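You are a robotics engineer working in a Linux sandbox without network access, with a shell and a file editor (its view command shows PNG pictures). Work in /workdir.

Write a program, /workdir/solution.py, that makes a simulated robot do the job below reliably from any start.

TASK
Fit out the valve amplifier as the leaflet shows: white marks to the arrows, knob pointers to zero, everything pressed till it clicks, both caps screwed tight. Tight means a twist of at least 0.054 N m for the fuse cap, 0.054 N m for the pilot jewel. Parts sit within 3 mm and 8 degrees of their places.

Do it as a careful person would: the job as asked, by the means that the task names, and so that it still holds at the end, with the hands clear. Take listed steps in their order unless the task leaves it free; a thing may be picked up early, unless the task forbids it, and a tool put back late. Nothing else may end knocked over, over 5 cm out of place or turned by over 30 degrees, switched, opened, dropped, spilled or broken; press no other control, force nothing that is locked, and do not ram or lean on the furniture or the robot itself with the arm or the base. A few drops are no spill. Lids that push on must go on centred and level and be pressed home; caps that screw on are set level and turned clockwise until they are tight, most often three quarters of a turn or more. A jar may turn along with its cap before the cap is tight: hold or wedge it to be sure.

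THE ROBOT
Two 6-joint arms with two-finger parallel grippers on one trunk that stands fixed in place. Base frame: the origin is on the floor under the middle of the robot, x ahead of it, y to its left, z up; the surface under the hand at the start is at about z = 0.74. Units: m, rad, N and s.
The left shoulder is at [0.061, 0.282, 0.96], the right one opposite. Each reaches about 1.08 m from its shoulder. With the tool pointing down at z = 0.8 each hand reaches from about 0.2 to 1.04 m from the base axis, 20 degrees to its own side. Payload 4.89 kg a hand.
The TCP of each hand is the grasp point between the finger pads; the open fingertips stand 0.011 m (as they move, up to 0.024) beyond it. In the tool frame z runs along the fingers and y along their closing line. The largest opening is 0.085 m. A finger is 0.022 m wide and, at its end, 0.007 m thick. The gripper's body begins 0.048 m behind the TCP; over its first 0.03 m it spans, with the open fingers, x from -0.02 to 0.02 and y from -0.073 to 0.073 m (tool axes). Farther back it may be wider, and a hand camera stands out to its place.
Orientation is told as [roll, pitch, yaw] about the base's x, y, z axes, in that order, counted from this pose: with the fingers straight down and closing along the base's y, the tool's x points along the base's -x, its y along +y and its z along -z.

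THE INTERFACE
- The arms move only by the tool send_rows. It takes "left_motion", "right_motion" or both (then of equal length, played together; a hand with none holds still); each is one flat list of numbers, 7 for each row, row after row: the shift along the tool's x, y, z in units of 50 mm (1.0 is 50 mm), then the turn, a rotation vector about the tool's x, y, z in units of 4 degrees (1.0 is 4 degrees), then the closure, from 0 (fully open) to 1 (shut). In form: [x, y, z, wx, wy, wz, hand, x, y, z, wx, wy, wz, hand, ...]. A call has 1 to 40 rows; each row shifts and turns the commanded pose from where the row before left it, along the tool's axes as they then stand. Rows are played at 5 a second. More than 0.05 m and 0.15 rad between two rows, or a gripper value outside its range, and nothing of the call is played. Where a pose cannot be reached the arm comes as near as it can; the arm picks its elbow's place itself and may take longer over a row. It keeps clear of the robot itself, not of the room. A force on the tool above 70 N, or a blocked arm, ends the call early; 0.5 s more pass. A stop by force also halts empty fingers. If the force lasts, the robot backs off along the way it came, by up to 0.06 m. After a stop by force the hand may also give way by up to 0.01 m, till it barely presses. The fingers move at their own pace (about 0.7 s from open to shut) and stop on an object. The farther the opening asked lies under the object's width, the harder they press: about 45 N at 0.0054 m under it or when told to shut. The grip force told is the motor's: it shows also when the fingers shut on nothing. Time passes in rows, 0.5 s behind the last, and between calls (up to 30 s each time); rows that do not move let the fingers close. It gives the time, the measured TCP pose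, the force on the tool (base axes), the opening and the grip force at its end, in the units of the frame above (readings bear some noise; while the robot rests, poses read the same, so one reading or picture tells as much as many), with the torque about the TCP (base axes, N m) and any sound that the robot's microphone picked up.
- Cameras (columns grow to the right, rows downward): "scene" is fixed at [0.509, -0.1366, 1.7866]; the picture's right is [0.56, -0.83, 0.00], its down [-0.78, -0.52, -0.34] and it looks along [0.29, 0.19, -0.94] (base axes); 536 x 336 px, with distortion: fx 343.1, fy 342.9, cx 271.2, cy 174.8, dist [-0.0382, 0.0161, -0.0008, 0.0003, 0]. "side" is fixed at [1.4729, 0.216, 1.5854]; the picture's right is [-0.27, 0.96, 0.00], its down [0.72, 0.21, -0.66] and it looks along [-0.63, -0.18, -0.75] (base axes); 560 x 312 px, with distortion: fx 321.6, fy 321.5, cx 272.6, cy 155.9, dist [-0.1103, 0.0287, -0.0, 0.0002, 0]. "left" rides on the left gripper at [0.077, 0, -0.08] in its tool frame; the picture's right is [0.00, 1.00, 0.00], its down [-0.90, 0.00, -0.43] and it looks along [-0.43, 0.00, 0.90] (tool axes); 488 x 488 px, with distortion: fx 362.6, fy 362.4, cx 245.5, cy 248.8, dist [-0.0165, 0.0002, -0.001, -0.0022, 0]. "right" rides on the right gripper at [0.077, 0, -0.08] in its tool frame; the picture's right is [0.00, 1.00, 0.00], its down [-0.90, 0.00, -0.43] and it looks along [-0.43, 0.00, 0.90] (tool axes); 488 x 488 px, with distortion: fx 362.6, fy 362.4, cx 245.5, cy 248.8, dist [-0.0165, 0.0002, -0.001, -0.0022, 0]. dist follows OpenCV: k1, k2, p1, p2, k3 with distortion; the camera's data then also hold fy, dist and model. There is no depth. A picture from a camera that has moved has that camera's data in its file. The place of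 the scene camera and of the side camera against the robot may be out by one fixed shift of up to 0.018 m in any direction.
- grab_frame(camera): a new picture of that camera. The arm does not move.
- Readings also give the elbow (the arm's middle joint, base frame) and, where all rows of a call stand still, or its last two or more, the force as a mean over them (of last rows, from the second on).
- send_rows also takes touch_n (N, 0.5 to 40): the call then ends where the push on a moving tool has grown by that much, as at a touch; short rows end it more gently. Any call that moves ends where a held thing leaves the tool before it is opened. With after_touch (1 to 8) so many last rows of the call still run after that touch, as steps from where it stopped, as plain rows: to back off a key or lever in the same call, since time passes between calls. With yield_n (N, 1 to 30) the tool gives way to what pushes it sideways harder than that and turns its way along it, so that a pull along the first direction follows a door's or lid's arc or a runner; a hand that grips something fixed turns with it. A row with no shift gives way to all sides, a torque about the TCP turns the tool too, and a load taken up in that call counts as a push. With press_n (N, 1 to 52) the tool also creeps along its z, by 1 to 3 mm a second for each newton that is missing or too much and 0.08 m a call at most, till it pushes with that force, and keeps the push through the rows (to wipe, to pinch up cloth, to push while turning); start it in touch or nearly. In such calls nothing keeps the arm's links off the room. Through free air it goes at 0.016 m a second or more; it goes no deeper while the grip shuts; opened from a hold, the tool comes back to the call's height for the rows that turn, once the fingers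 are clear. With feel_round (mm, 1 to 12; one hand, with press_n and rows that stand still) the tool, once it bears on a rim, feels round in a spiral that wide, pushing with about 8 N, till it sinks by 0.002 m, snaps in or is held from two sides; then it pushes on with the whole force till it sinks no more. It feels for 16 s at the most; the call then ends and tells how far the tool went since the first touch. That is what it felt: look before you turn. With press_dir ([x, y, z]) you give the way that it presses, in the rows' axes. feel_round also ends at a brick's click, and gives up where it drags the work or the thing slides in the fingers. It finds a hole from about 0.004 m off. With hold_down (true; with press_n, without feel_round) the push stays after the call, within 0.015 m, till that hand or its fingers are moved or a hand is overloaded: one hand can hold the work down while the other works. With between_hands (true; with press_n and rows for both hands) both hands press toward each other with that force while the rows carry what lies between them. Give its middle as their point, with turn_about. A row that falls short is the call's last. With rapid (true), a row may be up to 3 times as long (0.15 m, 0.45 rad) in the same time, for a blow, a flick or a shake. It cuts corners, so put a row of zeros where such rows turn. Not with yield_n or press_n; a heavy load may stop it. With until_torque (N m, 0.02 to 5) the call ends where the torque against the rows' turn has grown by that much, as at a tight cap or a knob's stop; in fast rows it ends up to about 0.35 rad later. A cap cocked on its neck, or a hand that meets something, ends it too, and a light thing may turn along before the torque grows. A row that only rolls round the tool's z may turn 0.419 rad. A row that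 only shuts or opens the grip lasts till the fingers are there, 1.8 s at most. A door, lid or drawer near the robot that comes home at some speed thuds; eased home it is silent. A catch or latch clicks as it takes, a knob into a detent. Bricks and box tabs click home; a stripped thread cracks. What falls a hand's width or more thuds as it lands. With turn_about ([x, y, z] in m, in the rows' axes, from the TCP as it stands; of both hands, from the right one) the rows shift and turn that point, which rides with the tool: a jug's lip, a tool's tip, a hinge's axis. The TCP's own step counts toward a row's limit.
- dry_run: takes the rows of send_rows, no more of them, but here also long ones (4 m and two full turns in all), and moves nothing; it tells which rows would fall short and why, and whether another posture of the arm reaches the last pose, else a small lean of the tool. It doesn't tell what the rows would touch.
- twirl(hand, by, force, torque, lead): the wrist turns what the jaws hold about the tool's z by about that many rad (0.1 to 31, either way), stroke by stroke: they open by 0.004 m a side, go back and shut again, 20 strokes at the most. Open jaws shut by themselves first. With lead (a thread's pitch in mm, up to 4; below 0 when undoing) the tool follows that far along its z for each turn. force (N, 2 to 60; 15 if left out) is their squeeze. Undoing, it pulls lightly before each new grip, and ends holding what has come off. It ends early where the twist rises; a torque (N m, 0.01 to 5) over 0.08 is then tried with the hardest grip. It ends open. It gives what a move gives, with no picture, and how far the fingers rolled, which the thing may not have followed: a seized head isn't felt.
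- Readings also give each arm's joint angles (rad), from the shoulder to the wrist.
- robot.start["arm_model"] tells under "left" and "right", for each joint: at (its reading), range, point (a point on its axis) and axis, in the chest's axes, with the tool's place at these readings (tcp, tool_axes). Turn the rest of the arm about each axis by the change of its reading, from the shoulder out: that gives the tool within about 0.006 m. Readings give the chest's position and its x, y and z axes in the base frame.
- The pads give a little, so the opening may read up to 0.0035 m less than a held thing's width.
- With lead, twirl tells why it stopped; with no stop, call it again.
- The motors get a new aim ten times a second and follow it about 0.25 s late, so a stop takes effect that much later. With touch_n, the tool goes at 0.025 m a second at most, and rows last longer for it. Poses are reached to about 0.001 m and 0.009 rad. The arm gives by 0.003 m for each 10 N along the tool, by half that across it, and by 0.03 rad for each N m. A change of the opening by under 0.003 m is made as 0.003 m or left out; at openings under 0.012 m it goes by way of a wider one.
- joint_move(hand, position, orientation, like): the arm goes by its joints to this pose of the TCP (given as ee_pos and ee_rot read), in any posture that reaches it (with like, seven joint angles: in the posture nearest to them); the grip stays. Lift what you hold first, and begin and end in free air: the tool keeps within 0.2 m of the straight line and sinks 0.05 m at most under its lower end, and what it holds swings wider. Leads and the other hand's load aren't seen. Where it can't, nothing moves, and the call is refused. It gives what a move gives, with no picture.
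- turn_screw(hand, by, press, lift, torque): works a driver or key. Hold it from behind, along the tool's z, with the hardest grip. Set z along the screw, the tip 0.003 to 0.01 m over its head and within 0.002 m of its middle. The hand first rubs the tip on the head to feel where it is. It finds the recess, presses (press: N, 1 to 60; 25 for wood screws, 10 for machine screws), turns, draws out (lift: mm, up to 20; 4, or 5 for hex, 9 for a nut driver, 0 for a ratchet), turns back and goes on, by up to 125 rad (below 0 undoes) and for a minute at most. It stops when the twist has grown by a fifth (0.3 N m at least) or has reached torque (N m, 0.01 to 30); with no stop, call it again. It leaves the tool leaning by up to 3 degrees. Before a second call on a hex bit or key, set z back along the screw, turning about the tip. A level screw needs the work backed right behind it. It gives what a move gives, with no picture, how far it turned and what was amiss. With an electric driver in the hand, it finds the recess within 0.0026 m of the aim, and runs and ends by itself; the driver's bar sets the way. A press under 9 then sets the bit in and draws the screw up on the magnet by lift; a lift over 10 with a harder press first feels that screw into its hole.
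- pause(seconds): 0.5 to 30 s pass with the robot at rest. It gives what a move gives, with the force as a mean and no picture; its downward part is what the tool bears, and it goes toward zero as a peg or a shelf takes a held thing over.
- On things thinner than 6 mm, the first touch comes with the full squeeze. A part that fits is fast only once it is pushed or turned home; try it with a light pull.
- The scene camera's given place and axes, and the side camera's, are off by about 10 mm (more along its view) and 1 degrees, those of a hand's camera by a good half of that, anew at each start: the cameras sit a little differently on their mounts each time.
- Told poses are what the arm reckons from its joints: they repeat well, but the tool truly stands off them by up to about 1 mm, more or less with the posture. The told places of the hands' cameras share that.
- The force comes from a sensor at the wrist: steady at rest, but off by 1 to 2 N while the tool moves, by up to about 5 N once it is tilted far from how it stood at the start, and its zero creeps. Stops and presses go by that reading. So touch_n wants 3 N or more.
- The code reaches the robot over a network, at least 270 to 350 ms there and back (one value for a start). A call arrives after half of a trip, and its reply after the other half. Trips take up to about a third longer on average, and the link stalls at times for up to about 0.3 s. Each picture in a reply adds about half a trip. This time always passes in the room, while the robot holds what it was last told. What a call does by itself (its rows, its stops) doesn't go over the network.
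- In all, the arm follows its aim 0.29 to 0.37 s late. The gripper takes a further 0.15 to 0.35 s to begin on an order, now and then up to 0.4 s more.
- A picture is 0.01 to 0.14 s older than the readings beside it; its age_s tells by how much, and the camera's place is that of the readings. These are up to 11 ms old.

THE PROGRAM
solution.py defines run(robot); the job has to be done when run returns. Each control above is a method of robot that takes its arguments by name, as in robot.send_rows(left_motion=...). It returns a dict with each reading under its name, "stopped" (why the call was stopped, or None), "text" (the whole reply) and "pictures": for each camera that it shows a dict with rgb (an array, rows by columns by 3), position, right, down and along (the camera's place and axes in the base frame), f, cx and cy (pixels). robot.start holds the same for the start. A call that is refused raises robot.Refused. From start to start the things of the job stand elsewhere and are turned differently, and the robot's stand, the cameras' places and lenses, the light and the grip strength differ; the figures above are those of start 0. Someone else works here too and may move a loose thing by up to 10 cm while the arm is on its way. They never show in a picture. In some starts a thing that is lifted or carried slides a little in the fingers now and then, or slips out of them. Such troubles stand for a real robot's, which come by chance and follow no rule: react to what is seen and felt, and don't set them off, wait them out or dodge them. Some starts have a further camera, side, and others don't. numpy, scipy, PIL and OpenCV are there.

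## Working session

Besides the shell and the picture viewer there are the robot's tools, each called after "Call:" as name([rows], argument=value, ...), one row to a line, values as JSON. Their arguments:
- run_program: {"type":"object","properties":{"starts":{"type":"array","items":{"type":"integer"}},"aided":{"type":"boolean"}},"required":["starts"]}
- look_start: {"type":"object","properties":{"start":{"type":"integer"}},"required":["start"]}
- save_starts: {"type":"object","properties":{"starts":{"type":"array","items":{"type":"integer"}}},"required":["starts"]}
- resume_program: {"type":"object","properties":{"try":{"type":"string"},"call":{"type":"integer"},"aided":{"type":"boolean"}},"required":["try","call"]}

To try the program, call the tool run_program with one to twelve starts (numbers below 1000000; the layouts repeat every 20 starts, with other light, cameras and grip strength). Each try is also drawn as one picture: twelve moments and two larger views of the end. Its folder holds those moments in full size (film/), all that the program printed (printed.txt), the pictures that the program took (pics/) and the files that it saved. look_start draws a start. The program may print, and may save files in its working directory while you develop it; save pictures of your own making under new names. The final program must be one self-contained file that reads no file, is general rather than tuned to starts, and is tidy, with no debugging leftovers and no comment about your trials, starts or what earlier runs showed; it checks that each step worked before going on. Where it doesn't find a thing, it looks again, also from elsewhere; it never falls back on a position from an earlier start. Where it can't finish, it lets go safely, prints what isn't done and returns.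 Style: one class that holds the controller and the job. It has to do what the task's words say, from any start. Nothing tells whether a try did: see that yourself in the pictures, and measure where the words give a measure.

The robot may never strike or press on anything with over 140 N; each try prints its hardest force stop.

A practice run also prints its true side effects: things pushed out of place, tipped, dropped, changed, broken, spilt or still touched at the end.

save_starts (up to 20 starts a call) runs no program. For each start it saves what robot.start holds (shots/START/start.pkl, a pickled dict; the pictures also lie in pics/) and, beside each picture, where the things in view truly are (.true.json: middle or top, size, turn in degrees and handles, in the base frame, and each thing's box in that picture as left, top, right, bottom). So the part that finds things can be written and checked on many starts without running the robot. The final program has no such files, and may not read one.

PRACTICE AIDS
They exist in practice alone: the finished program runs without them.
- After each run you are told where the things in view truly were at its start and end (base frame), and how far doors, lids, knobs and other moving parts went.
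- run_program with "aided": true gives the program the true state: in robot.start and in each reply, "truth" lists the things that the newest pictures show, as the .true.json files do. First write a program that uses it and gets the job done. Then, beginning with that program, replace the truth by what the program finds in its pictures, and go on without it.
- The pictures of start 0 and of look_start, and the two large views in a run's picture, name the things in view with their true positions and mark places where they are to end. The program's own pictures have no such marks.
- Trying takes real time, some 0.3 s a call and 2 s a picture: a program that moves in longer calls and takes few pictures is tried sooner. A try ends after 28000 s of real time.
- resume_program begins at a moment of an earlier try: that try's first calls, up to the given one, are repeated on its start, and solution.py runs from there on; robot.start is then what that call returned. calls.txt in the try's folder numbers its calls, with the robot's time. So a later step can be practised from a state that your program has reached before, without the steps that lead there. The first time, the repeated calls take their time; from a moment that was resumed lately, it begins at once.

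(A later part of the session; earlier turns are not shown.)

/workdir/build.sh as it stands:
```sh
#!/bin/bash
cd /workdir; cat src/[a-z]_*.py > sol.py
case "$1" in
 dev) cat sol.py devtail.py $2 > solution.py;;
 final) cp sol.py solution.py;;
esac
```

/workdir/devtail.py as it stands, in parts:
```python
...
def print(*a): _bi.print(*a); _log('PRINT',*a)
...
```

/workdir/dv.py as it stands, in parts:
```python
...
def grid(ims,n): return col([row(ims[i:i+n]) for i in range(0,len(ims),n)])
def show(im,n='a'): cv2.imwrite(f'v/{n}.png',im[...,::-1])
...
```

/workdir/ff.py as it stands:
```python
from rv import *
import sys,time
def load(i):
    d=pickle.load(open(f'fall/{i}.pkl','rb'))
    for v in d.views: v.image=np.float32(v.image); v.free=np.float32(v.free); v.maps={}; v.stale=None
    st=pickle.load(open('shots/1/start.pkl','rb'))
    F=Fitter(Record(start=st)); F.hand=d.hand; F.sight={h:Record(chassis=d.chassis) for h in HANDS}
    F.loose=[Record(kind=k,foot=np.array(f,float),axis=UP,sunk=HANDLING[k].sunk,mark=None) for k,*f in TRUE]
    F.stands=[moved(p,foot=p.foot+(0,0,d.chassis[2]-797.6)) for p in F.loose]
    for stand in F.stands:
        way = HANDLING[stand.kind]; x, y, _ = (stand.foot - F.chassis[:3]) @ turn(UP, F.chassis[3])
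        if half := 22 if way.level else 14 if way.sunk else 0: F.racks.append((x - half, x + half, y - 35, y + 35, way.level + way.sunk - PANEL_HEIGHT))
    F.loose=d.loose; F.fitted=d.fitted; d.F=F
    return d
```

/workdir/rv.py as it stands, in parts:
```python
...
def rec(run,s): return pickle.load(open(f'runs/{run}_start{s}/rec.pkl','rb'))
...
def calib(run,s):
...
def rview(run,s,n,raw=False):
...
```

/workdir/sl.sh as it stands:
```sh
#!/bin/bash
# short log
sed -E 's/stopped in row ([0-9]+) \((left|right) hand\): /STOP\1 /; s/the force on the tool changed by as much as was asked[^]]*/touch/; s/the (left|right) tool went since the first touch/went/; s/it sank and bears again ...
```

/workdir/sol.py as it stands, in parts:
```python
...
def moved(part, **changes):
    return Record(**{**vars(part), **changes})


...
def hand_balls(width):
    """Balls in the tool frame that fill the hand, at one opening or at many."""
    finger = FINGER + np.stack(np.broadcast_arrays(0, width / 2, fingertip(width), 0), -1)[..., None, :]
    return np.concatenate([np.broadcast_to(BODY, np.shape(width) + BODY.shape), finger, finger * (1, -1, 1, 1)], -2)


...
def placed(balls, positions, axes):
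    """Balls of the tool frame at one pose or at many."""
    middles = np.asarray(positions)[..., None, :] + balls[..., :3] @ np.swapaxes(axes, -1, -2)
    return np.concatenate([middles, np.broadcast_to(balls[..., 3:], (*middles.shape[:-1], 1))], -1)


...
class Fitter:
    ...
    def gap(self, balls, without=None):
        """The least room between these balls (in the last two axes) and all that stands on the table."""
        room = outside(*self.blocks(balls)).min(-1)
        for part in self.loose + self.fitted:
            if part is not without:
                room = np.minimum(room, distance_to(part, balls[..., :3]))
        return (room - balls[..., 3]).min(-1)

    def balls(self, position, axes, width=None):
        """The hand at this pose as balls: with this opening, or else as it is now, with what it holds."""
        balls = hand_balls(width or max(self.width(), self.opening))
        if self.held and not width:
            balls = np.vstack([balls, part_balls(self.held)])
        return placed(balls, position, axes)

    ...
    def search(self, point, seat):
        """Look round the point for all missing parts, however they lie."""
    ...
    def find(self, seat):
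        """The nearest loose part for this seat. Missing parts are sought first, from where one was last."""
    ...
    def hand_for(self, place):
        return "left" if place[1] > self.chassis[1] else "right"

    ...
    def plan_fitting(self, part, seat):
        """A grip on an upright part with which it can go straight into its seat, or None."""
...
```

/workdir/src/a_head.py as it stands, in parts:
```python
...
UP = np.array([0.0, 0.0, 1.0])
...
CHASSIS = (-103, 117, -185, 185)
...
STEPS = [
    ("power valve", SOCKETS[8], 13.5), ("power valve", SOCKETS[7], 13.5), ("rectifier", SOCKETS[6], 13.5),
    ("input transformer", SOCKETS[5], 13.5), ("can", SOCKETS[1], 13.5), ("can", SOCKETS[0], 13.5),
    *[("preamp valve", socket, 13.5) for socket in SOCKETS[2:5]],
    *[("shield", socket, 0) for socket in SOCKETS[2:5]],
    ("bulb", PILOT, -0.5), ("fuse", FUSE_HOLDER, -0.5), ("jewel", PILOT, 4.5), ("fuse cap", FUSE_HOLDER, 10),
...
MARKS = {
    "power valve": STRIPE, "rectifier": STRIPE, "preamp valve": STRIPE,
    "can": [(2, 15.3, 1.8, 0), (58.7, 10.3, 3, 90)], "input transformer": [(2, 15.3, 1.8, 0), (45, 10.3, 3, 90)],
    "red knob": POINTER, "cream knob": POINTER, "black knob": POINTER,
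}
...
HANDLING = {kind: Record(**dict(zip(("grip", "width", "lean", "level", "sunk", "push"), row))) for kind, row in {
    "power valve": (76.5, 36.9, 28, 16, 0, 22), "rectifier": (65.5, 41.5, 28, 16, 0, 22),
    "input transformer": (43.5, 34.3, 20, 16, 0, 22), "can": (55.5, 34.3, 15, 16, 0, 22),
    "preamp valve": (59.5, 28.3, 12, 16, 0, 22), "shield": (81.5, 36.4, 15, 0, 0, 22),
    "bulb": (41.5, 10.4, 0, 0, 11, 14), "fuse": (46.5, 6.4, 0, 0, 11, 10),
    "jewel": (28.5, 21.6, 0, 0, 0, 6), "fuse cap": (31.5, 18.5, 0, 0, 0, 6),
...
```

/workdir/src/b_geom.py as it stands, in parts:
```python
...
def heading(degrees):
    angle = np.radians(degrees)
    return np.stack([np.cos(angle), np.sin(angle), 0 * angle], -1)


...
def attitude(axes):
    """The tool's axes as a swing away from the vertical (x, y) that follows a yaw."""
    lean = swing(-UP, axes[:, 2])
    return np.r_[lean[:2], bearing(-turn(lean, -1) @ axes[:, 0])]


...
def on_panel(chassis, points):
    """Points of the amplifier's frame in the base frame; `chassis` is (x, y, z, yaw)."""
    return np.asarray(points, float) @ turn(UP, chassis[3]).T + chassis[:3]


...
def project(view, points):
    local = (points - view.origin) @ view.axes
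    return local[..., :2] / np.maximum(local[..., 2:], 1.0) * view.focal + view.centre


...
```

```bash
cd /workdir; cat > ev.sh <<'E'
#!/bin/bash
# events of a step:  ev.sh run start "kind" [width] 
grep -v "^  [0-9]" runs/$1_start$2/log.txt | awk -v a="$3" '/^FIT/{on=index($0,a)} on' | grep -v -E "^TRAVEL|cpu|^HOVER|^RELEASE|^CONFIRM |^LET_GO|^PLAN_MOV|no plan|^EXAMINE |^TAKE|^SET_DOWN|^INJECT" | awk '/lead/{n++; if(n>1)next} !/lead/{n=0} 1' | sed -E 's/(power|preamp) valve|input transformer//; s/PRINT Setback/!!/; s/ mark / m/; s/TRUE [a-z ]+ d/T/; s/EXAMINEED/EXD/; s/CHECKED/CHK/; s/\. / /g; s/\.\]/]/g; s/^(SEARCH [^]]*\]).*/\1/' | ./sl.sh ${4:-140}
E
chmod +x ev.sh; ./ev.sh 018 0 "fuse" | head -50; tail -3 runs/018_start4/log.txt | cut -c1-200; cat runs/018_start4/printed.txt | tail -3
```

```text
FIT fuse (-68, 150) -0.5
CHK <fuse [758.4 334.6 749.3] ax[0 0 100] m- s0.27> T[-0.4 0.4 -0.1] m-180.0 tilt 0
CHK <fuse [758.2 334.6 749.4] ax[0 0 100] m- s0.38> T[-0.2 0.4 -0.1] m-180.0 tilt 0
!!: the fuse slipped out of the fingers.
FIT fuse (-68, 150) -0.5
SEARCH [816.1 349.4 778.7]
 lead <fuse [787.2 342.5 759 ] ax[92.8 24.6 -27.9] m- s0.21> T[-0.8 -0.4 -2.6] m-162.0 tilt 90
EXD <fuse [786.6 341.3 752.3] ax[95.5 29.7 -1.8] m- s0.35> T[-0.7 0 -0.1] m-162.0 tilt 90
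 missing [] last <fuse [786.6 341.3 752.3] ax[95.5 29.7 -1.8] m- s0.27>
 plan [800.6 346 775.4] [-1.3 1.7 17.3] w6 <fuse [691.9 182.6 751.5] ax[-57.4 -81.9 -0 ] m- s0.27> [-0.8 0.6 55 ]
CHK <fuse [786.8 341.3 752.2] ax[95.5 29.7 -1.8] m- s0.41> T[-0.8 0 0 ] m-162.0 tilt 90
CHK <fuse [786.6 341.4 752.3] ax[95.5 29.7 -1.8] m- s0.25> T[-0.7 -0 -0 ] m-162.0 tilt 90
!!: the left hand has no clear way to [702 159 765].
INSPECT <fuse [786.7 341.5 760 ] ax[95.5 29.7 -1.8] m- s0.13> tool [13 -0.1 23.5] T[-0.8 -0.2 0.3] m-163.0 tilt 90
FIT fuse (-68, 150) -0.5
SEARCH [816.1 349.4 778.7]
 lead <fuse [786.8 342.6 759.9] ax[93.2 20.5 -29.8] m- s0.21> T[-0.5 -0.8 -3.2] m-163.0 tilt 90
EXD <fuse [786.5 340.7 753 ] ax[95.9 28.2 -4.3] m- s0.37> T[-0.6 -0.1 -0.4] m-163.0 tilt 90
 missing [] last <fuse [786.5 340.7 753 ] ax[95.9 28.2 -4.3] m- s0.28>
 plan [796.8 343.8 775.8] [-0.6 1 16.4] w6 <fuse [691.9 182.6 751.5] ax[-57.4 -81.9 -0 ] m- s0.28> [1.1 -0.8 55 ]
CHK <fuse [786.3 340.6 753.1] ax[95.9 28.2 -4.3] m- s0.45> T[-0.4 -0 -0.5] m-163.0 tilt 90
CHK <fuse [786.1 340.4 753.2] ax[95.9 28.2 -4.3] m- s0.30> T[-0.2 0.2 -0.6] m-163.0 tilt 90
!!: the fingers did not close on the fuse.
FIT fuse (-68, 150) -0.5
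SEARCH [816.1 349.4 778.7]
 lead <fuse [786.8 343.9 758.6] ax[94.1 21.5 -26.3] m- s0.21> T[-0.6 -0.3 -2.5] m-165.0 tilt 90
EXD <fuse [786.5 343.2 753 ] ax[96.8 24.4 -5.3] m- s0.34> T[-0.7 -0 -0.2] m-165.0 tilt 90
 missing [] last <fuse [786.5 343.2 753 ] ax[96.8 24.4 -5.3] m- s0.27>
 plan [798.2 345.9 775.6] [0.3 1.8 14.1] w6 <fuse [691.9 182.6 751.5] ax[-57.4 -81.9 -0 ] m- s0.27> [1.1 -0.8 55 ]
CHK <fuse [786.6 343.1 752.9] ax[96.8 24.4 -5.3] m- s0.46> T[-0.8 0 -0.1] m-165.0 tilt 90
CHK <fuse [786.1 343.4 753.1] ax[96.8 24.4 -5.3] m- s0.22> T[-0.3 -0.3 -0.3] m-165.0 tilt 90
!!: the left hand has no clear way to [704 161 761].
INSPECT <fuse [786.7 343.2 760 ] ax[96.8 24.5 -5.4] m- s0.18> tool [11.3 -0 22.8] T[-0.9 -0 -0.2] m-166.0 tilt 90
PRINT Stopped: too many setbacks Not fitted: fuse, jewel, fuse cap, red knob, cream knob, cream knob, black knob
  455 look left
  456 t=1033 l send_8  p=[801.7 241.  872.3] r=[   0.1   -0.2 -119.7] F=[-0.7  0.2  0. ] Tz=0.0 w=85.1 
  457 look left
Setback: the input transformer slipped out of the fingers.
Setback: the fingers met something on their way to the input transformer.
```

```bash
cd /workdir && ls -la runs/018_start4 | head -12; tail -2 runs/018_start4/calls.txt | cut -c1-200; dmesg 2>/dev/null | tail -3; cat /sys/fs/cgroup/memory.max /sys/fs/cgroup/memory.peak /sys/fs/cgroup/memory.events 2>/dev/null; free -m; du -sh runs; df -h . | tail -1; ./ev.sh 018 4 "input" | head -30
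```

```text
total 1800
drwxr-xr-x   4 agent agent    4096 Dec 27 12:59 .
drwxr-xr-x 101 agent agent    4096 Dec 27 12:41 ..
-rw-r--r--   1 agent agent   10078 Jan  1  1970 calls.txt
drwxr-xr-x   2 agent agent    4096 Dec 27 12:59 film
-rw-r--r--   1 agent agent 1664075 Jan  1  1970 film.png
-rw-r--r--   1 agent agent   50718 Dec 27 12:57 log.txt
drwxr-xr-x   2 agent agent   12288 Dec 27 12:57 pics
-rw-r--r--   1 agent agent     133 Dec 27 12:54 printed.txt
-rw-r--r--   1 agent agent   77788 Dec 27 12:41 solution.py
456 1032.9 s send_rows
457 1033.2 s grab_frame
               total        used        free      shared  buff/cache   available
Mem:            3984         388        3318          13         518        3596
Swap:              0           0           0
13G	runs
/dev/vda        252G   15G   67G  19% /
FIT (0, -150) 13.5
CHK < [839.4 334.9 765 ] ax[0 0 100] m174.3 s0.36> T[0.6 0.1 -1 ] m174.0 tilt 0
CHK < [839.5 334.8 765 ] ax[0 0 100] m173.8 s0.41> T[0.5 0.2 -1 ] m174.0 tilt 0
!!: the slipped out of the fingers.
FIT (0, -150) 13.5
SEARCH [827.6 119.7 779.6]
 lead < [818.2 232.6 782.5] ax[-90 3.9 -43.4] m- s0.24> T[1.2 -0.2 0.5] m-160.0 tilt 114
EXD < [818.3 232.5 782.2] ax[-91.3 3.6 -40.6] m71.1 s0.34> T[1.4 -0.1 0.2] m-160.0 tilt 114
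 lead <can [833.4 255.8 807.8] ax[26 74.8 -61 ] m- s0.04> T[4.7 34.1 -11.9] m87.0 tilt 90
 missing ['can'] last < [818.3 232.5 782.2] ax[-91.3 3.6 -40.6] m71.1 s0.29>
SEARCH [817.8 349.7 779.6]
 lead <can [842.9 284.1 784 ] ax[-0.4 99.9 -4 ] m- s0.38> T[1.2 0.2 -1.1] m87.0 tilt 90
EXD <can [843.3 284.2 782.5] ax[-0.3 100 -1.4] m-179.7 s0.43> T[0.7 0.1 -0.2] m87.0 tilt 90
 missing [] last <can [843.3 284.2 782.5] ax[-0.3 100 -1.4] m-179.7 s0.41>
 plan [780.7 237.7 787.8] [-12.6 -54.2 -1.6] w34 < [924.1 334.5 765 ] ax[0 0 100] m- s0.29> [-58.8 -6.6 96.4]
CHK < [818.3 232.8 782.1] ax[-91.3 3.6 -40.6] m67.5 s0.24> T[1.3 -0.3 0.4] m-160.0 tilt 114
!!: the fingers met something on their way to the .
FIT (0, -150) 13.5
SEARCH [827.6 119.7 779.6]
 lead < [818.4 232.6 781.9] ax[-91.6 4 -39.9] m- s0.24> T[1.2 -0.3 0.5] m-160.0 tilt 114
```

```bash
cd /workdir && for s in 1 4 5 6; do echo "== $s"; grep -E "^TAKE|^   plan|'tn'|touch_n': 6|met something|^CHECKED" runs/018_start$s/log.txt | grep -B4 "met something" | grep -v -E "^--|met some|^TAKE" | sed -E 's/(power|preamp) valve|input transformer//; s/TRUE [a-z ]+ d/T/; s/\. / /g; s/\.\]/]/g' | ./sl.sh 150; done
```

```text
== 1
 plan [889.3 -189.8 787.6] [-0.3 -4.2 55.6] w28 < [701.7 -157.4 764.6] ax[-57.4 81.9 0 ] m- s0.27> [-3.8 -2.6 -55 ]
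CHECKED < [867.3 -224.6 766.7] ax[56.8 82.2 -4.3] m- s0.19> T[-1.2 1.1 -1.6] mark 46.0 tilt 93
 321 t=618 r 4 {'tn': 6} p=[888.3 -189.5 800.5] r=[-2.7 -2.8 55.8] F=[0 -1.1 1 ] Tz=0.06 w=35.6 ['STOP4 touch]
 plan [887.2 -190 786.8] [-0.9 -9.4 55.7] w28 < [701.7 -157.4 764.6] ax[-57.4 81.9 0 ] m- s0.22> [-5 -3.5 -55 ]
CHECKED < [867.7 -224.1 765.7] ax[57.1 82.1 -2.7] m145.6 s0.10> T[-0.6 0.6 -1 ] mark 46.0 tilt 93
 364 t=719 r 3 {'tn': 6} p=[883.5 -188.6 813.4] r=[-7.5 -4.9 56.7] F=[-0.2 -1 0.1] Tz=0.05 w=34.8 ['STOP2 touch]
 plan [889.1 -191.2 787.4] [-2.5 -1.2 55.5] w28 < [701.7 -157.4 764.6] ax[-57.4 81.9 0 ] m- s0.22> [-0.5 -0.4 -55 ]
CHECKED < [867.8 -224.6 766.3] ax[56.7 82.3 -3.5] m139.6 s0.21> T[-0.6 1 -1.4] mark 46.0 tilt 93
 408 t=823 r 4 {'tn': 6} p=[889.5 -191.2 799.9] r=[-1.8 1.4 55.3] F=[0.8 -0.3 -0.3] Tz=-0.01 w=39.6 ['STOP4 touch]
== 4
 plan [780.7 237.7 787.8] [-12.6 -54.2 -1.6] w34 < [924.1 334.5 765 ] ax[0 0 100] m- s0.29> [-58.8 -6.6 96.4]
CHECKED < [818.3 232.8 782.1] ax[-91.3 3.6 -40.6] m67.5 s0.24> T[1.3 -0.3 0.4] mark -160.0 tilt 114
 425 t=952 l 4 {'tn': 6} p=[780.8 239.6 793.2] r=[-15.8 -54.1 6.6] F=[-3.1 7.1 -4 ] Tz=-0.46 w=38.8 ['STOP4 touch]
== 5
 plan [864.6 -368 781.8] [-2 -3.2 60.8] w28 < [700.8 -156.8 765 ] ax[-57.4 81.9 0 ] m- s0.20> [-3.4 -2.4 125 ]
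CHECKED < [889.6 -325.5 766.9] ax[-48.3 -87.3 -6.8] m164.9 s0.24> T[-0.9 -1.6 -1.1] mark 61.0 tilt 95
 452 t=983 r 4 {'tn': 6} p=[865.5 -368.1 792.7] r=[-3.7 0.1 60.9] F=[0.9 0.3 0.7] Tz=-0.03 w=40.0 ['STOP4 touch]
== 6
 plan [859.3 10.3 829.4] [30.4 -29 -91.6] w37 < [925.7 264.4 764.1] ax[0 0 100] m- s0.31> [-14.8 -53.7 -15.4]
CHECKED < [880.5 86.2 813.8] ax[-17.4 -98.5 0.8] m- s0.42> T[-1 -0.1 0.9] mark -100.0 tilt 90
 133 t=312 l 4 {'tn': 6} p=[857.4 10.4 833.2] r=[31.1 29.8 -83.4] F=[0.4 0.3 -0.6] Tz=-0.1 w=45.1 ['STOP4 touch]
 plan [848.8 -212.5 781.2] [15.8 -27.2 35.6] w28 < [924.6 -225.4 765.2] ax[0 0 100] m- s0.24> [58.9 5.3 -84.9]
CHECKED < [900.3 -177.4 765.4] ax[-82.1 -57.1 -0.9] m- s0.38> T[-0.7 -0.6 -1.1] mark -145.0 tilt 92
 489 t=1053 r 4 {'tn': 6} p=[849.9 -211.1 786.1] r=[-3.5 -31.1 36.5] F=[1 1.1 0.2] Tz=-0.06 w=34.9 ['STOP4 touch]
 plan [866.9 -200.8 780.3] [23.5 -34 35.1] w28 < [924.6 -225.4 765.2] ax[0 0 100] m- s0.23> [48.9 -0.6 -90.7]
CHECKED < [899 -178.4 765.3] ax[-81.9 -57.4 -0.4] m- s0.35> T[0.5 0.4 -1.2] mark -145.0 tilt 92
 528 t=1148 r 4 {'tn': 6} p=[866.6 -200.6 786.2] r=[-0.9 -41.2 35.8] F=[0.3 0.9 -0.6] Tz=-0.1 w=35.9 ['STOP4 touch]
```

```bash
cd /workdir && export OMP_NUM_THREADS=1 && cat > t26.py <<'E'
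from ex import *
ims=[]
for s,n in ((1,320),(5,451),(6,132),(6,488)):
    v=rview('018',s,n); im=rgb(v.image).copy(); ch=calib('018',s)[v.hand].chassis
    def box(b,z):
        x0,x1,y0,y1=b; P=on_panel(ch,[(x0,y0,z),(x1,y0,z),(x1,y1,z),(x0,y1,z)])
        for a,c in zip(P,np.roll(P,1,0)):
            pts=np.linspace(a,c,60); pts=pts[(pts-v.origin)@v.axes[:,2]>10]
            for u in project(v,pts): cv2.circle(im,tuple(np.int32(u)),1,(255,0,255),-1)
    box(CHASSIS,0); box((88-22,88+22,-420,-210),-33)
    ims.append(im[::-1,::-1]); rec.cache_clear()
show(grid(ims,2))
E
python t26.py
```

```text
Traceback (most recent call last):
  File "/workdir/t26.py", line 4, in <module>
    v=rview('018',s,n); im=rgb(v.image).copy(); ch=calib('018',s)[v.hand].chassis
  File "/workdir/rv.py", line 30, in rview
    st,R=rec(run,s); name,k,r=R[n-1]; h=k['camera']
                                        ~^^^^^^^^^^
KeyError: 'camera'
```

View /workdir/v/a.png

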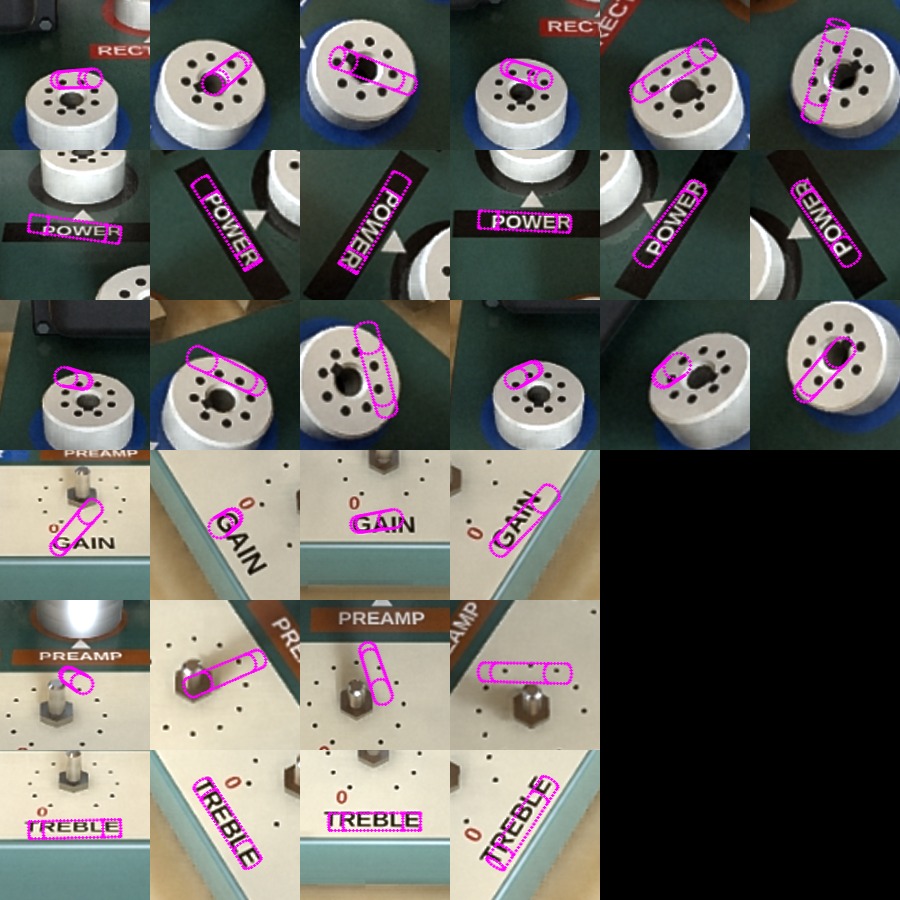

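```bash
cd /workdir && export OMP_NUM_THREADS=1 && python - <<'E'
s=open('rv.py').read()
s=s.replace("st,R=rec(run,s); name,k,r=R[n-1]; h=k['camera']","st,R=rec(run,s)\n    while R[n-1][0]!='grab_frame': n-=1\n    name,k,r=R[n-1]; h=k['camera']")
open('rv.py','w').write(s)
E
python t26.py
```

```text
(no output)
```

View /workdir/v/a.png

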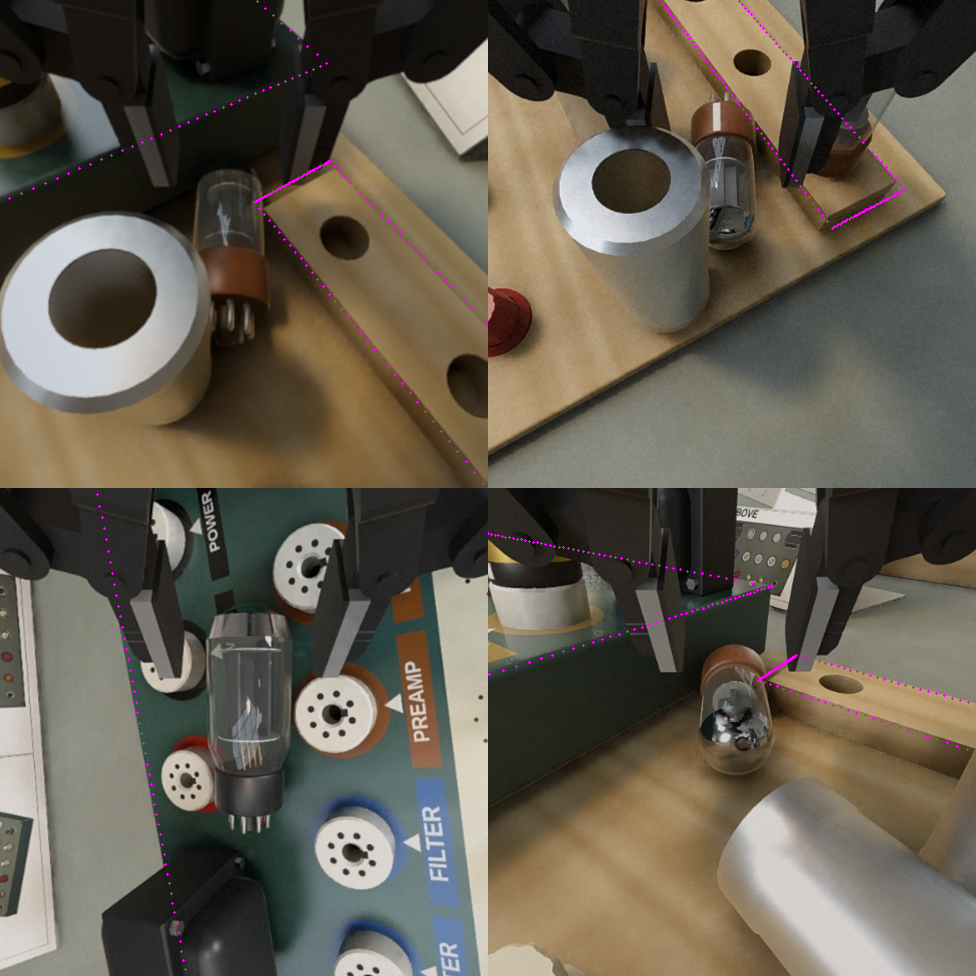

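```bash
cd /workdir && cat > big.py <<'E'
import sys,re,numpy as np
for s in sys.argv[2:]:
    L=open(f'runs/{sys.argv[1]}_start{s}/log.txt').read().split('\n'); tag=''
    for l in L:
        if l and l[0]!=' ' and not l.startswith(('TRAVEL','CHECK','INSPECT')): tag=re.sub(r'\s+',' ',l)[:60]
        m=re.search(r'F=\[([^\]]+)\]',l)
        if m:
            F=np.array(m[1].split(),float)
            if (np.linalg.norm(F)>9 and 'press_n' not in l) or np.hypot(*F[:2])>9: print(s,tag,'|',re.sub(r'\s+',' ',l)[:135])
E
python big.py 018 0 1 2 3 4 5 6 7 | head -30;  ./ev.sh 018 3 "FIT can" | head -24
```

```text
1 TAKE <preamp valve [ 867.1 -224.5 766.7] ax[56.8 82.2 -4.3]  |  316 t=611 r send_1 p=[ 887.6 -188.9 825.4] r=[-3.1 -2.8 56. ] F=[-0.8 -2.7 13.6] Tz=0.18 w=85.6 
1 TAKE <preamp valve [ 867.2 -224.3 765.9] ax[57.1 82.1 -2.7]  |  358 t=712 r send_2 p=[ 883.3 -187.6 829.2] r=[-7.6 -5.2 56.2] F=[-3.1 0.2 13.8] Tz=0.1 w=85.2 
1 TAKE <preamp valve [ 867.2 -224.3 765.9] ax[57.1 82.1 -2.7]  |  359 t=713 r send_1 p=[ 883.2 -187.6 828.1] r=[-6.7 -4.9 56.2] F=[-3.9 -2.7 27. ] Tz=0.29 w=85.6 
1 TAKE <preamp valve [ 867.2 -224.3 765.9] ax[57.1 82.1 -2.7]  |  362 t=717 r send_1 p=[ 884.4 -189.5 810.7] r=[-8.3 -4.7 56.7] F=[-2.6 -7.9 9.2] Tz=0.49 w=35.2 
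1 TAKE <preamp valve [ 867.2 -224.3 765.9] ax[57.1 82.1 -2.7]  |  363 t=718 r send_1 p=[ 883.1 -188.5 813.8] r=[-7.5 -4.6 56.3] F=[ -0.6 -11.4 -4.9] Tz=0.53 w=34.0 
1 TAKE <preamp valve [ 867.3 -224.5 766.3] ax[56.7 82.3 -3.5]  |  403 t=816 r send_1 p=[ 888.3 -190.5 824.7] r=[-1.7 1.3 55.4] F=[ 0.7 -2.8 11.6] Tz=0.14 w=85.2 
3 HOVER <input transformer [ 837.5 -130.4 810.6] ax[ 0. 0. 100 |  257 t=538 l send_8 {'press_n': 22, 'feel_round': 3} p=[ 835.8 -130.3 854.9] r=[ -0.3 -21.5 5.9] F=[ 8.5 -3.5 5.4] Tz=0.0 w=34.0 ['the 
3 HOVER <input transformer [ 837.5 -130.4 810.6] ax[ 0. 0. 100 |  258 t=540 l send_8 {'press_n': 22} p=[ 836.2 -130.4 853.9] r=[ -0.4 -21.8 6. ] F=[11.4 -3.3 20.6] Tz=0.02 w=34.0 ['heard: snap']
3 RELEASE |  259 t=542 l send_4 {'press_n': 1} p=[ 836.3 -130.5 853.9] r=[ -0.2 -21.6 5.9] F=[14.1 -5.9 0.9] Tz=0.05 w=34.0 
4 LET_GO |  426 t=954 l send_1 p=[781.5 239.2 793.6] r=[-15.6 -54.1 6.3] F=[-2.8 7.3 -5.4] Tz=-0.44 w=47.3 
7 HOVER <shield [837.7 49. 798. ] ax[ 0. 0. 100.] m- s0.00> |  323 t=594 r send_8 {'press_n': 22} p=[837.3 49.6 877.7] r=[ 0.2 -14.8 -0.3] F=[-7.9 -5. 22. ] Tz=-0.03 w=36.4 ['heard: snap']
FIT can (0, 90) 13.5
CHK <can [839.7 262.3 764.7] ax[0 0 100] m169.3 s0.37> T[0.3 0.7 -0.4] m170.0 tilt 0
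CHK <can [839.9 262.4 764.5] ax[0 0 100] m169.2 s0.39> T[0.1 0.6 -0.2] m170.0 tilt 0
INSPECT <can [837.1 109.7 830.3] ax[0 0 100] m-178.2 s0.30> tool [14.1 0 52.8] T[-0.1 0.3 -0 ] m-180.0 tilt 0
CONFIRMED <can [837 108.8 810.6] ax[-0.1 1.6 100 ] m179.0 s0.36> [0.2 -0.8 0 ] T[0 0.9 -0.4] m179.0 tilt 0
FIT can (0, 150) 13.5
CHK <can [840.5 404.1 764.4] ax[0 0 100] m157.4 s0.41> T[-0.5 0.9 -0.1] m158.0 tilt 0
CHK <can [840.6 404.1 764.5] ax[0 0 100] m157.7 s0.36> T[-0.6 0.9 -0.2] m158.0 tilt 0
!!: the can slipped out of the fingers.
FIT can (0, 150) 13.5
SEARCH [816.8 349.1 779.1]
 lead <can [840.3 404.1 764.6] ax[-0.2 1.1 100 ] m- s0.57> T[0.7 0.7 -0.4] m154.0 tilt 0
EXD <can [840.7 404.4 764.5] ax[0 0 100] m154.5 s0.57> T[0.3 0.6 -0.2] m154.0 tilt 0
 missing [] last <can [840.7 404.4 764.5] ax[0 0 100] m154.5 s0.57>
CHK <can [841.2 403.9 764.3] ax[0 0 100] m154.9 s0.38> T[-0.2 1.1 -0.1] m154.0 tilt 0
CHK <can [841 404 764.4] ax[0 0 100] m154.6 s0.38> T[0 1 -0.1] m154.0 tilt 0
INSPECT <can [836.8 169.6 830.5] ax[0.2 0.2 100 ] m-179.6 s0.31> tool [14.6 -0.2 53.7] T[0.2 0.4 -0.3] m-180.0 tilt 0
CONFIRMED <can [837.1 169.4 810.7] ax[-0.6 -1 100 ] m-179.3 s0.38> [0.4 -0.2 0.1] T[0.1 0.8 -0.4] m-180.0 tilt 0
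```

```bash
cd /workdir && export OMP_NUM_THREADS=1 && cat > mv.py <<'E'
from rv import *
import sys
for s in sys.argv[2:]:
    st,R=rec(sys.argv[1],int(s)); last=None
    for n,(name,k,r) in enumerate(R,1):
        if name=='grab_frame':
            c=[t for t in r.get('truth',[]) if 'amplifier' in t['name'] or 'chassis' in t['name']]
            if c:
                now=np.r_[np.array(c[0]['centre'][:2])*1000,c[0]['yaw']]
                if last is None or abs(now-last).max()>1.5: print(s,n,now); last=now
    rec.cache_clear()
E
python mv.py 018 0 1 2 3 5 6 7; python - <<'E'
from rv import *
st,R=rec('018',3); print({t['name'] for n,k,r in R for t in r.get('truth',[])})
E
```

```text
{'fuse cap', 'input transformer', 'pilot jewel', 'red pointer knob', 'preamp valve', 'valve shield', 'mains fuse', 'can capacitor', 'rectifier valve', 'pilot bulb', 'power valve'}
```

```bash
cd /workdir && export OMP_NUM_THREADS=1 && cat > mv.py <<'E'
# when do things move that are not being handled
from rv import *
import sys
for s in sys.argv[2:]:
    st,R=rec(sys.argv[1],int(s)); seen=[]
    for n,(name,k,r) in enumerate(R,1):
        if name!='grab_frame': continue
        ds=[]
        for t in r.get('truth',[]):
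            c=np.array(t['centre'])*1000; m=[q for q in seen if q[0]==t['name'] and np.linalg.norm(q[1]-c)<20]
            if m:
                if np.linalg.norm((c-m[0][1])[:2])>1.5 and n-m[0][2]<30: ds.append((t['name'][:8],(c-m[0][1]).round().tolist(),m[0][2]))
                m[0][1:]=[c,n]
            else: seen.append([t['name'],c,n])
        if len(ds)>1: print(s,n,ds[:3])
    rec.cache_clear()
E
python mv.py 018 0 1 2 3 5 6 7 | cut -c1-200
```

```text
3 621 [('rectifie', [-3.0, 8.0, 0.0], 614), ('power va', [-5.0, 8.0, 0.0], 614), ('power va', [-4.0, 8.0, 0.0], 614)]
3 639 [('mains fu', [-2.0, 10.0, 0.0], 614), ('pilot je', [9.0, 0.0, -4.0], 630)]
```

```bash
cd /workdir && grep -n -E "^  (60[5-9]|61[0-9]|62[0-1]) " runs/018_start3/log.txt | cut -d: -f1 | sed -n '1p;$p' | xargs | (read a b; sed -n "$((a-1)),$((b+1))p" runs/018_start3/log.txt) | ./sl.sh 230;  ./ev.sh 018 3 "FIT jewel" | head -12
```

```text
 604 t=1163 l 14 {'tn': 3} p=[769.7 119.4 836.2] r=[0. -0.2 -0.2] F=[-0.2 0.9 -4.4] Tz=0.0 w=21.2 ['STOP12 touch]
 605 t=1168 l 8 {'pn': 6, 'fr': 2} p=[769.4 119.9 836.2] r=[-0.4 -1. 0.2] F=[0.9 -1.4 0.1] Tz=0.01 w=21.2 ['went: [-0.0006, 0.0009, -0.0001]', 'STOP8 sank']
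 606 t=1170 l 2 p=[769.4 119.9 850.8] r=[-0.4 -1. 0.2] F=[1.2 -0.5 -1.3] Tz=-0.01 w=21.2 
HOVER <jewel [768.8 119.4 801.6] ax[0. 0. 100.] m- s0.00>
 607 t=1171 l 1 p=[770.2 119.3 863.5] r=[-0.1 0.1 0.2] F=[1.2 -0.8 -1.7] Tz=-0.02 w=21.2 
INSPECT <jewel [768.5 119.4 833.4] ax[0.2 0.2 100. ] m- s0.21> tool [1.6 0.1 30.1] TRUE pilot jew d[1.5 0.6 -0.7] mark -180.0 tilt 1
 609 t=1173 l 1 p=[770.3 119.3 863.8] r=[-0.1 0.1 0.2] F=[1.3 -0.8 -1.9] Tz=-0.01 w=21.2 
 610 t=1176 l 15 {'tn': 3} p=[769.9 119.3 836.5] r=[-0.1 0.1 0.2] F=[1.1 -0.7 -0.3] Tz=0.0 w=21.2 ['STOP14 touch]
 611 t=1182 l 8 {'pn': 6, 'fr': 2} p=[770. 119.3 836.5] r=[0. 0.1 0.2] F=[1. 0.1 -0.3] Tz=0.01 w=21.2 ['went: [0.0, 0.0, 0.0]', 'STOP8 sank']
 612 t=1184 l 2 p=[770.3 119.4 851.7] r=[-0.2 0.1 0.2] F=[1. -1.4 -1.4] Tz=-0.03 w=21.2 
HOVER <jewel [768.8 119.4 801.6] ax[0. 0. 100.] m- s0.00>
 613 t=1185 l 1 p=[770.2 119.3 862.9] r=[-0.1 0.1 0.2] F=[1. -1.4 -1.4] Tz=0.0 w=21.2 
INSPECT <jewel [768.4 119.4 832.8] ax[0.2 0.2 100. ] m- s0.27> tool [1.7 0.1 30.1] TRUE pilot jew d[0.5 0.6 -1. ] mark -180.0 tilt 0
 615 t=1187 l 1 p=[770.3 119.3 862.8] r=[-0.1 0.1 0.2] F=[0.9 -1.2 -1.4] Tz=0.0 w=21.2 
 616 t=1190 l 14 {'tn': 3} p=[770.2 119.5 836.6] r=[-0.1 0.1 0.2] F=[0.7 -0.6 -1.6] Tz=0.01 w=21.2 ['STOP13 touch]
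 617 t=1195 l 8 {'pn': 6, 'fr': 2} p=[769.7 120. 836.5] r=[-0.6 -0.5 0.2] F=[1.3 -1.4 -1. ] Tz=0.01 w=21.2 ['went: [-0.0007, 0.0008, 0.0]', 'STOP8 sank']
 618 t=1196 l 2 p=[769.6 120.3 851.4] r=[-0.5 -0.5 0.2] F=[1.2 -1. -1.8] Tz=0.0 w=21.2 
PRINT Setback: the jewel would not sit on its thread.
LET_GO
SET_DOWN <jewel [709.6 253.9 747.9] ax[0. 0. 100.] m- s0.23>
HOVER <jewel [709.6 253.9 747.9] ax[0. 0. 100.] m- s0.23>
 619 t=1198 l 4 p=[710.6 253.8 851.7] r=[0.2 -0.1 -0.4] F=[1.1 -1.6 -1.2] Tz=-0.01 w=21.6 
 620 t=1199 l 2 p=[711.1 253.6 785.4] r=[0.2 -0.1 -0.4] F=[1.3 -0.6 -0.8] Tz=-0.02 w=21.6 
INSPECT <jewel [707. 253.8 753.3] ax[-0.2 -0.3 100. ] m- s0.12> tool [4.2 0.1 32.1] TRUE pilot jew d[4. 0.2 -0.6] mark 178.0 tilt 16
FIT jewel (-68, 100) 4.5
CHK <jewel [689.8 299.4 749.2] ax[0 0 100] m- s0.27> T[0.2 0.6 -0.5] m-180.0 tilt 0
CHK <jewel [690.1 299.5 749.1] ax[0 0 100] m- s0.25> T[-0.1 0.5 -0.3] m-180.0 tilt 0
!!: the jewel slipped out of the fingers.
FIT jewel (-68, 100) 4.5
SEARCH [826.8 119.1 779.1]
 lead <jewel [705.6 255.2 749.2] ax[14.5 -6.7 98.7] m- s0.23> T[1.2 -0.2 -0.3] m-180.0 tilt 0
EXD <jewel [709.5 254 747.8] ax[0 0 100] m- s0.24> T[-0.5 -0 0.9] m-180.0 tilt 0
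 missing [] last <jewel [709.5 254 747.8] ax[0 0 100] m- s0.23>
CHK <jewel [709.6 253.9 747.9] ax[0 0 100] m- s0.25> T[-0.6 0.1 0.9] m-180.0 tilt 0
CHK <jewel [709.8 254.1 747.8] ax[0 0 100] m- s0.28> T[-0.8 -0.1 0.9] m-180.0 tilt 0
INSPECT <jewel [767.8 119.7 833.7] ax[0 0 100] m- s0.22> tool [1.2 0 29.7] T[1.2 0.3 -1.9] m-180.0 tilt 0
```

```bash
cd /workdir && python - <<'E'
import re,glob,numpy as np
for kind in ('jewel','fuse cap'):
  out=[]
  for f in sorted(glob.glob('runs/01[468]_start*/log.txt')):
    on=False
    for l in open(f):
        if l.startswith('FIT'): on=l.startswith('FIT '+kind)
        if not on: continue
        if l.startswith('HOVER'): seat=float(re.search(r'\[([^\]]+)\]',l)[1].split()[2])
        if l.startswith('INSPECT'): tz=float(re.search(r'tool \[([^\]]+)\]',l)[1].split()[2])
        if 'feel_round' in l: z=float(re.search(r'p=\[([^\]]+)\]',l)[1].split()[2]); out.append(round(z-tz-seat,1))
  print(kind,out)
E
./ev.sh 018 6 "FIT preamp" | grep -v -E "CHK|lead|missing" | head -40
```

```text
jewel [3.1, 2.9, 2.9, 2.7, 3.5, 2.4, 3.0, 2.9, 3.2, 2.8, 5.1, 4.7, 4.8, 4.8, 4.8, 23.5, 23.5, 23.2, 23.6, 23.9, 24.1, 24.1, 24.4, 3.6, 3.2]
fuse cap [1.7, 1.6, 2.3, 2.5, 2.0, 2.3, 1.1, 2.2, 1.8, 2.6, 2.3, 1.8]
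FIT (0, 30) 13.5
INSPECT < [836.2 49.5 831.3] ax[-0.1 -0.1 100 ] m-179.9 s0.33> tool [12.6 -0.1 59 ] T[0.8 -0.4 -0.6] m-180.0 tilt 0
CONFIRMED < [836.8 50 811.8] ax[-1.4 -0.2 100 ] m179.1 s0.39> [0.1 0.2 -0 ] T[0.5 0.1 -1 ] m-180.0 tilt 0
FIT (0, -30) 13.5
INSPECT < [836.9 -9.7 831.7] ax[0.3 0.5 100 ] m179.2 s0.29> tool [11.9 0.3 58.1] T[1 -0.4 -1 ] m-180.0 tilt 0
CONFIRMED < [836.1 -10.2 811.5] ax[-0.2 0.4 100 ] m178.7 s0.40> [-0.6 0 -0.3] T[-0 0.1 -0.8] m-180.0 tilt 1
FIT (0, -90) 13.5
!!: the slipped out of the fingers.
FIT (0, -90) 13.5
SEARCH [826.6 -80.2 779.3]
EXD < [899.7 -178.1 765.1] ax[-82.1 -57.1 -0.9] m- s0.28> T[-0.2 0.1 -0.9] m-145.0 tilt 92
SEARCH [816.3 -310.2 779.3]
EXD <shield [819.6 -245.1 768.9] ax[-32.2 -94.7 -0.8] m- s0.36> T[0.3 -0.1 -1.5] m-109.0 tilt 90
 plan [848.8 -212.5 781.2] [15.8 -27.2 35.6] w28 < [924.6 -225.4 765.2] ax[0 0 100] m- s0.24> [58.9 5.3 -84.9]
!!: the fingers met something on their way to the .
FIT (0, -90) 13.5
SEARCH [826.6 -80.2 779.3]
EXD < [899.5 -178 764.9] ax[-81.9 -57.4 -0.4] m- s0.27> T[-0 0 -0.8] m-145.0 tilt 92
 plan [866.9 -200.8 780.3] [23.5 -34 35.1] w28 < [924.6 -225.4 765.2] ax[0 0 100] m- s0.23> [48.9 -0.6 -90.7]
!!: the fingers met something on their way to the .
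FIT (0, -90) 13.5
SEARCH [826.6 -80.2 779.3]
EXD < [899.7 -178.1 765.4] ax[-81.8 -57.4 -1.7] m- s0.27> T[-0.2 0.2 -1 ] m-145.0 tilt 92
 plan [867.7 -205 783.3] [28.7 -24.2 31.7] w28 < [924.5 -295.1 765.3] ax[0 0 100] m- s0.23> [54.5 -6.9 -97.3]
INSPECT < [924.2 -294.3 786.1] ax[0.5 -0.2 100 ] m- s0.46> tool [-23.1 -0.3 39.3] T[-0.3 0.4 -1.3] m105.0 tilt 1
EXD < [924.1 -295.7 764.7] ax[0 0 100] m104.0 s0.44> T[0.9 -0.3 0 ] m105.0 tilt 0
INSPECT < [836.2 -69.7 832.6] ax[0.1 -0.2 100 ] m178.5 s0.36> tool [12.5 0.3 58.9] T[-0.2 -0.2 0.2] m-180.0 tilt 0
CONFIRMED < [837.2 -69.9 811.6] ax[-1.7 -1.2 100 ] m-178.8 s0.38> [0.6 0.3 -0.2] T[0.2 0.2 -0.9] m-179.0 tilt 0
```

```bash
cd /workdir && export OMP_NUM_THREADS=1 && cat > ed.py <<'E'
def sub(f,a,b,n=1):
    f=f if '.' in f else [p for p in __import__('glob').glob('src/*.py') if p[4]==f][0]
    s=open(f).read(); assert s.count(a)>=1,(f,a); open(f,'w').write(s.replace(a,b) if n==0 else s.replace(a,b,n))
def between(f,a,b,new):
    f=f if '.' in f else [p for p in __import__('glob').glob('src/*.py') if p[4]==f][0]
    s=open(f).read(); i=s.index(a); j=s.index(b,i); open(f,'w').write(s[:i]+new+s[j:])
E
cat > normal.py <<'E'
# the plans of a run without troubles
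from ff import *
d=load(3); F=d.F; F.loose=[moved(p,mark=heading(a) if p.kind in MARKS else None) for p,a in zip(F.stands,[195,181,195,174,169,158,175,157,157,0,0,0,0,0,0,0,175,158,137,147])]; F.fitted=[]
for kind,place,h in STEPS:
    seat=Record(kind=kind,foot=on_panel(F.chassis,(*place,h)),axis=UP,sunk=0,mark=heading(150. if 'knob' in kind else 180.) if kind in MARKS else None)
    p=F.find(seat); F.hand=F.hand_for(p.foot); r=F.plan_fitting(p,seat)
    if r: print(kind[:7],np.int32(attitude(r.axes).round()),np.int32(attitude(r.place.tool).round()),'%.1f %.1f'%(F.gap(F.balls(r.position,r.axes,r.opening),p),F.gap(F.balls(seat.foot+HANDLING[kind].grip*UP,r.place.tool,r.width+8),p)),end=' | ')
    else: print(kind,'NONE')
    F.loose=[q for q in F.loose if q is not p]; F.fitted.append(seat)
print()
E
./build.sh; python normal.py; python - <<'E'
from ed import *
between('a',"# Balls (x, y, z, radius) that fill","\n# The amplifier, in a frame",'''# Balls (x, y, z, radius) that fill the gripper with its camera, and a finger from the middle of its pad's end.
BODY = np.array([(0, y, -72, 20) for y in (-26, 0, 26)] + [(0, y, -73, 12) for y in (-55, 55)]
                + [(0, 0, -115, 42), (0, 0, -165, 45), (0, 0, -215, 55), (50, 0, -100, 20), (81, 0, -88, 22)])
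FINGER = np.array([(0, 3.6, -3.6, 3.6), (0, 6.3, -18, 6.3), (0, 9, -31, 9), (0, 16, -50, 14), (0, 33, -68, 11)]
                  + [(side * x, y, z, radius) for side in (1, -1) for x, y, z, radius in (
                      (10, 1, -1, 1), (10, 6, -1, 1), (7.4, 3.6, -8, 3.6), (7.5, 3.5, -25, 3.5), (9, 7.5, -10, 2),
                      (9, 10.5, -20, 2.5), (10, 15, -29, 3), (10, 20.5, -38, 3), (8, 25.5, -51, 6.5), (14, 7.5, -44.5, 6))])
''')
E
./build.sh; python normal.py
```

```text
power v [  5 -28  10] [ -2 -28  -5] 7.1 15.6 | power v [  0 -28   0] [  0 -28  -1] 11.1 8.7 | rectifi [  5 -28  10] [ -2 -28  -5] 27.2 5.5 | input t [  0 -20   0] [  2 -20   6] 9.3 20.6 | can [ -3 -15 -10] [  0 -15   1] 27.7 32.4 | can [ -5 -14 -20] [  1 -15   2] 32.8 9.2 | preamp  [  0 -12   0] [  1 -12   5] 11.5 12.0 | preamp  [ -4 -11 -20] [  1 -12   3] 21.3 14.3 | preamp  [ -4 -11 -20] [  1 -12   3] 36.1 14.3 | shield [  0 -15   0] [  0 -15   0] 14.2 7.1 | shield [  0 -15   0] [  0 -15   0] 14.2 7.1 | shield [  0 -15   0] [  0 -15   0] 59.2 7.1 | bulb [0 0 0] [0 0 0] 6.9 4.2 | fuse [0 0 0] [0 0 0] 11.6 8.2 | jewel [0 0 0] [0 0 0] 5.9 5.8 | fuse ca [0 0 0] [0 0 0] 8.5 7.4 | red kno [ 0  0 20] [ 0  0 -5] 7.9 9.3 | cream k [ 0  0 10] [0 0 2] 7.9 9.3 | cream k [  0   0 -10] [0 0 3] 7.9 9.3 | black k [0 0 0] [0 0 3] 7.9 9.3 | 
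power v [  5 -28  10] [ -2 -28  -5] 4.9 15.3 | power v [  0 -28   0] [  0 -28  -1] 8.7 5.0 | rectifi [  5 -28  10] [ -2 -28  -5] 27.2 -0.3 | input t [  0 -20   0] [  2 -20   6] 5.2 20.6 | can [ -3 -15 -10] [  0 -15   1] 27.7 32.4 | can [ -5 -14 -20] [  1 -15   2] 32.8 5.2 | preamp  [  2 -12  10] [  3 -12  15] 2.5 9.9 | preamp  [ -4 -11 -20] [  1 -12   3] 19.9 13.1 | preamp  [ -4 -11 -20] [  1 -12   3] 36.1 13.1 | shield [  0 -15   0] [  0 -15   0] 10.0 7.1 | shield [  0 -15   0] [  0 -15   0] 10.0 3.2 | shield [  0 -15   0] [  0 -15   0] 59.2 3.2 | bulb [0 0 0] [0 0 0] 6.9 4.2 | fuse [0 0 0] [0 0 0] 11.6 8.2 | jewel [0 0 0] [0 0 0] 5.9 5.8 | fuse ca [0 0 0] [0 0 0] 8.5 7.4 | red kno [ 0  0 20] [ 0  0 -5] 7.9 9.3 | cream k [ 0  0 10] [0 0 2] 7.9 9.3 | cream k [  0   0 -10] [0 0 3] 7.9 9.3 | black k [0 0 0] [0 0 3] 7.9 9.3 | 
```

```bash
cd /workdir && export OMP_NUM_THREADS=1 && cat > t26.py <<'E'
from ex import *
ims=[]
for s,n in ((6,132),(6,60)):
    v=rview('018',s,n); im=cv2.resize(rgb(v.image*0.75+1.5),None,fx=1.3,fy=1.3)
    for *c,r in placed(hand_balls(v.width),v.tcp,v.tool):
        z=(c-v.origin)@v.axes[:,2]
        if z>r+5 and r<15: cv2.circle(im,tuple(np.int32(1.3*project(v,np.array(c)))),int(1.3*362*r/z),(255,0,255),1)
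    ims.append(im[::-1,::-1][:330]); print(v.width)
show(row(ims))
E
python t26.py
```

```text
45.1
85.3
```

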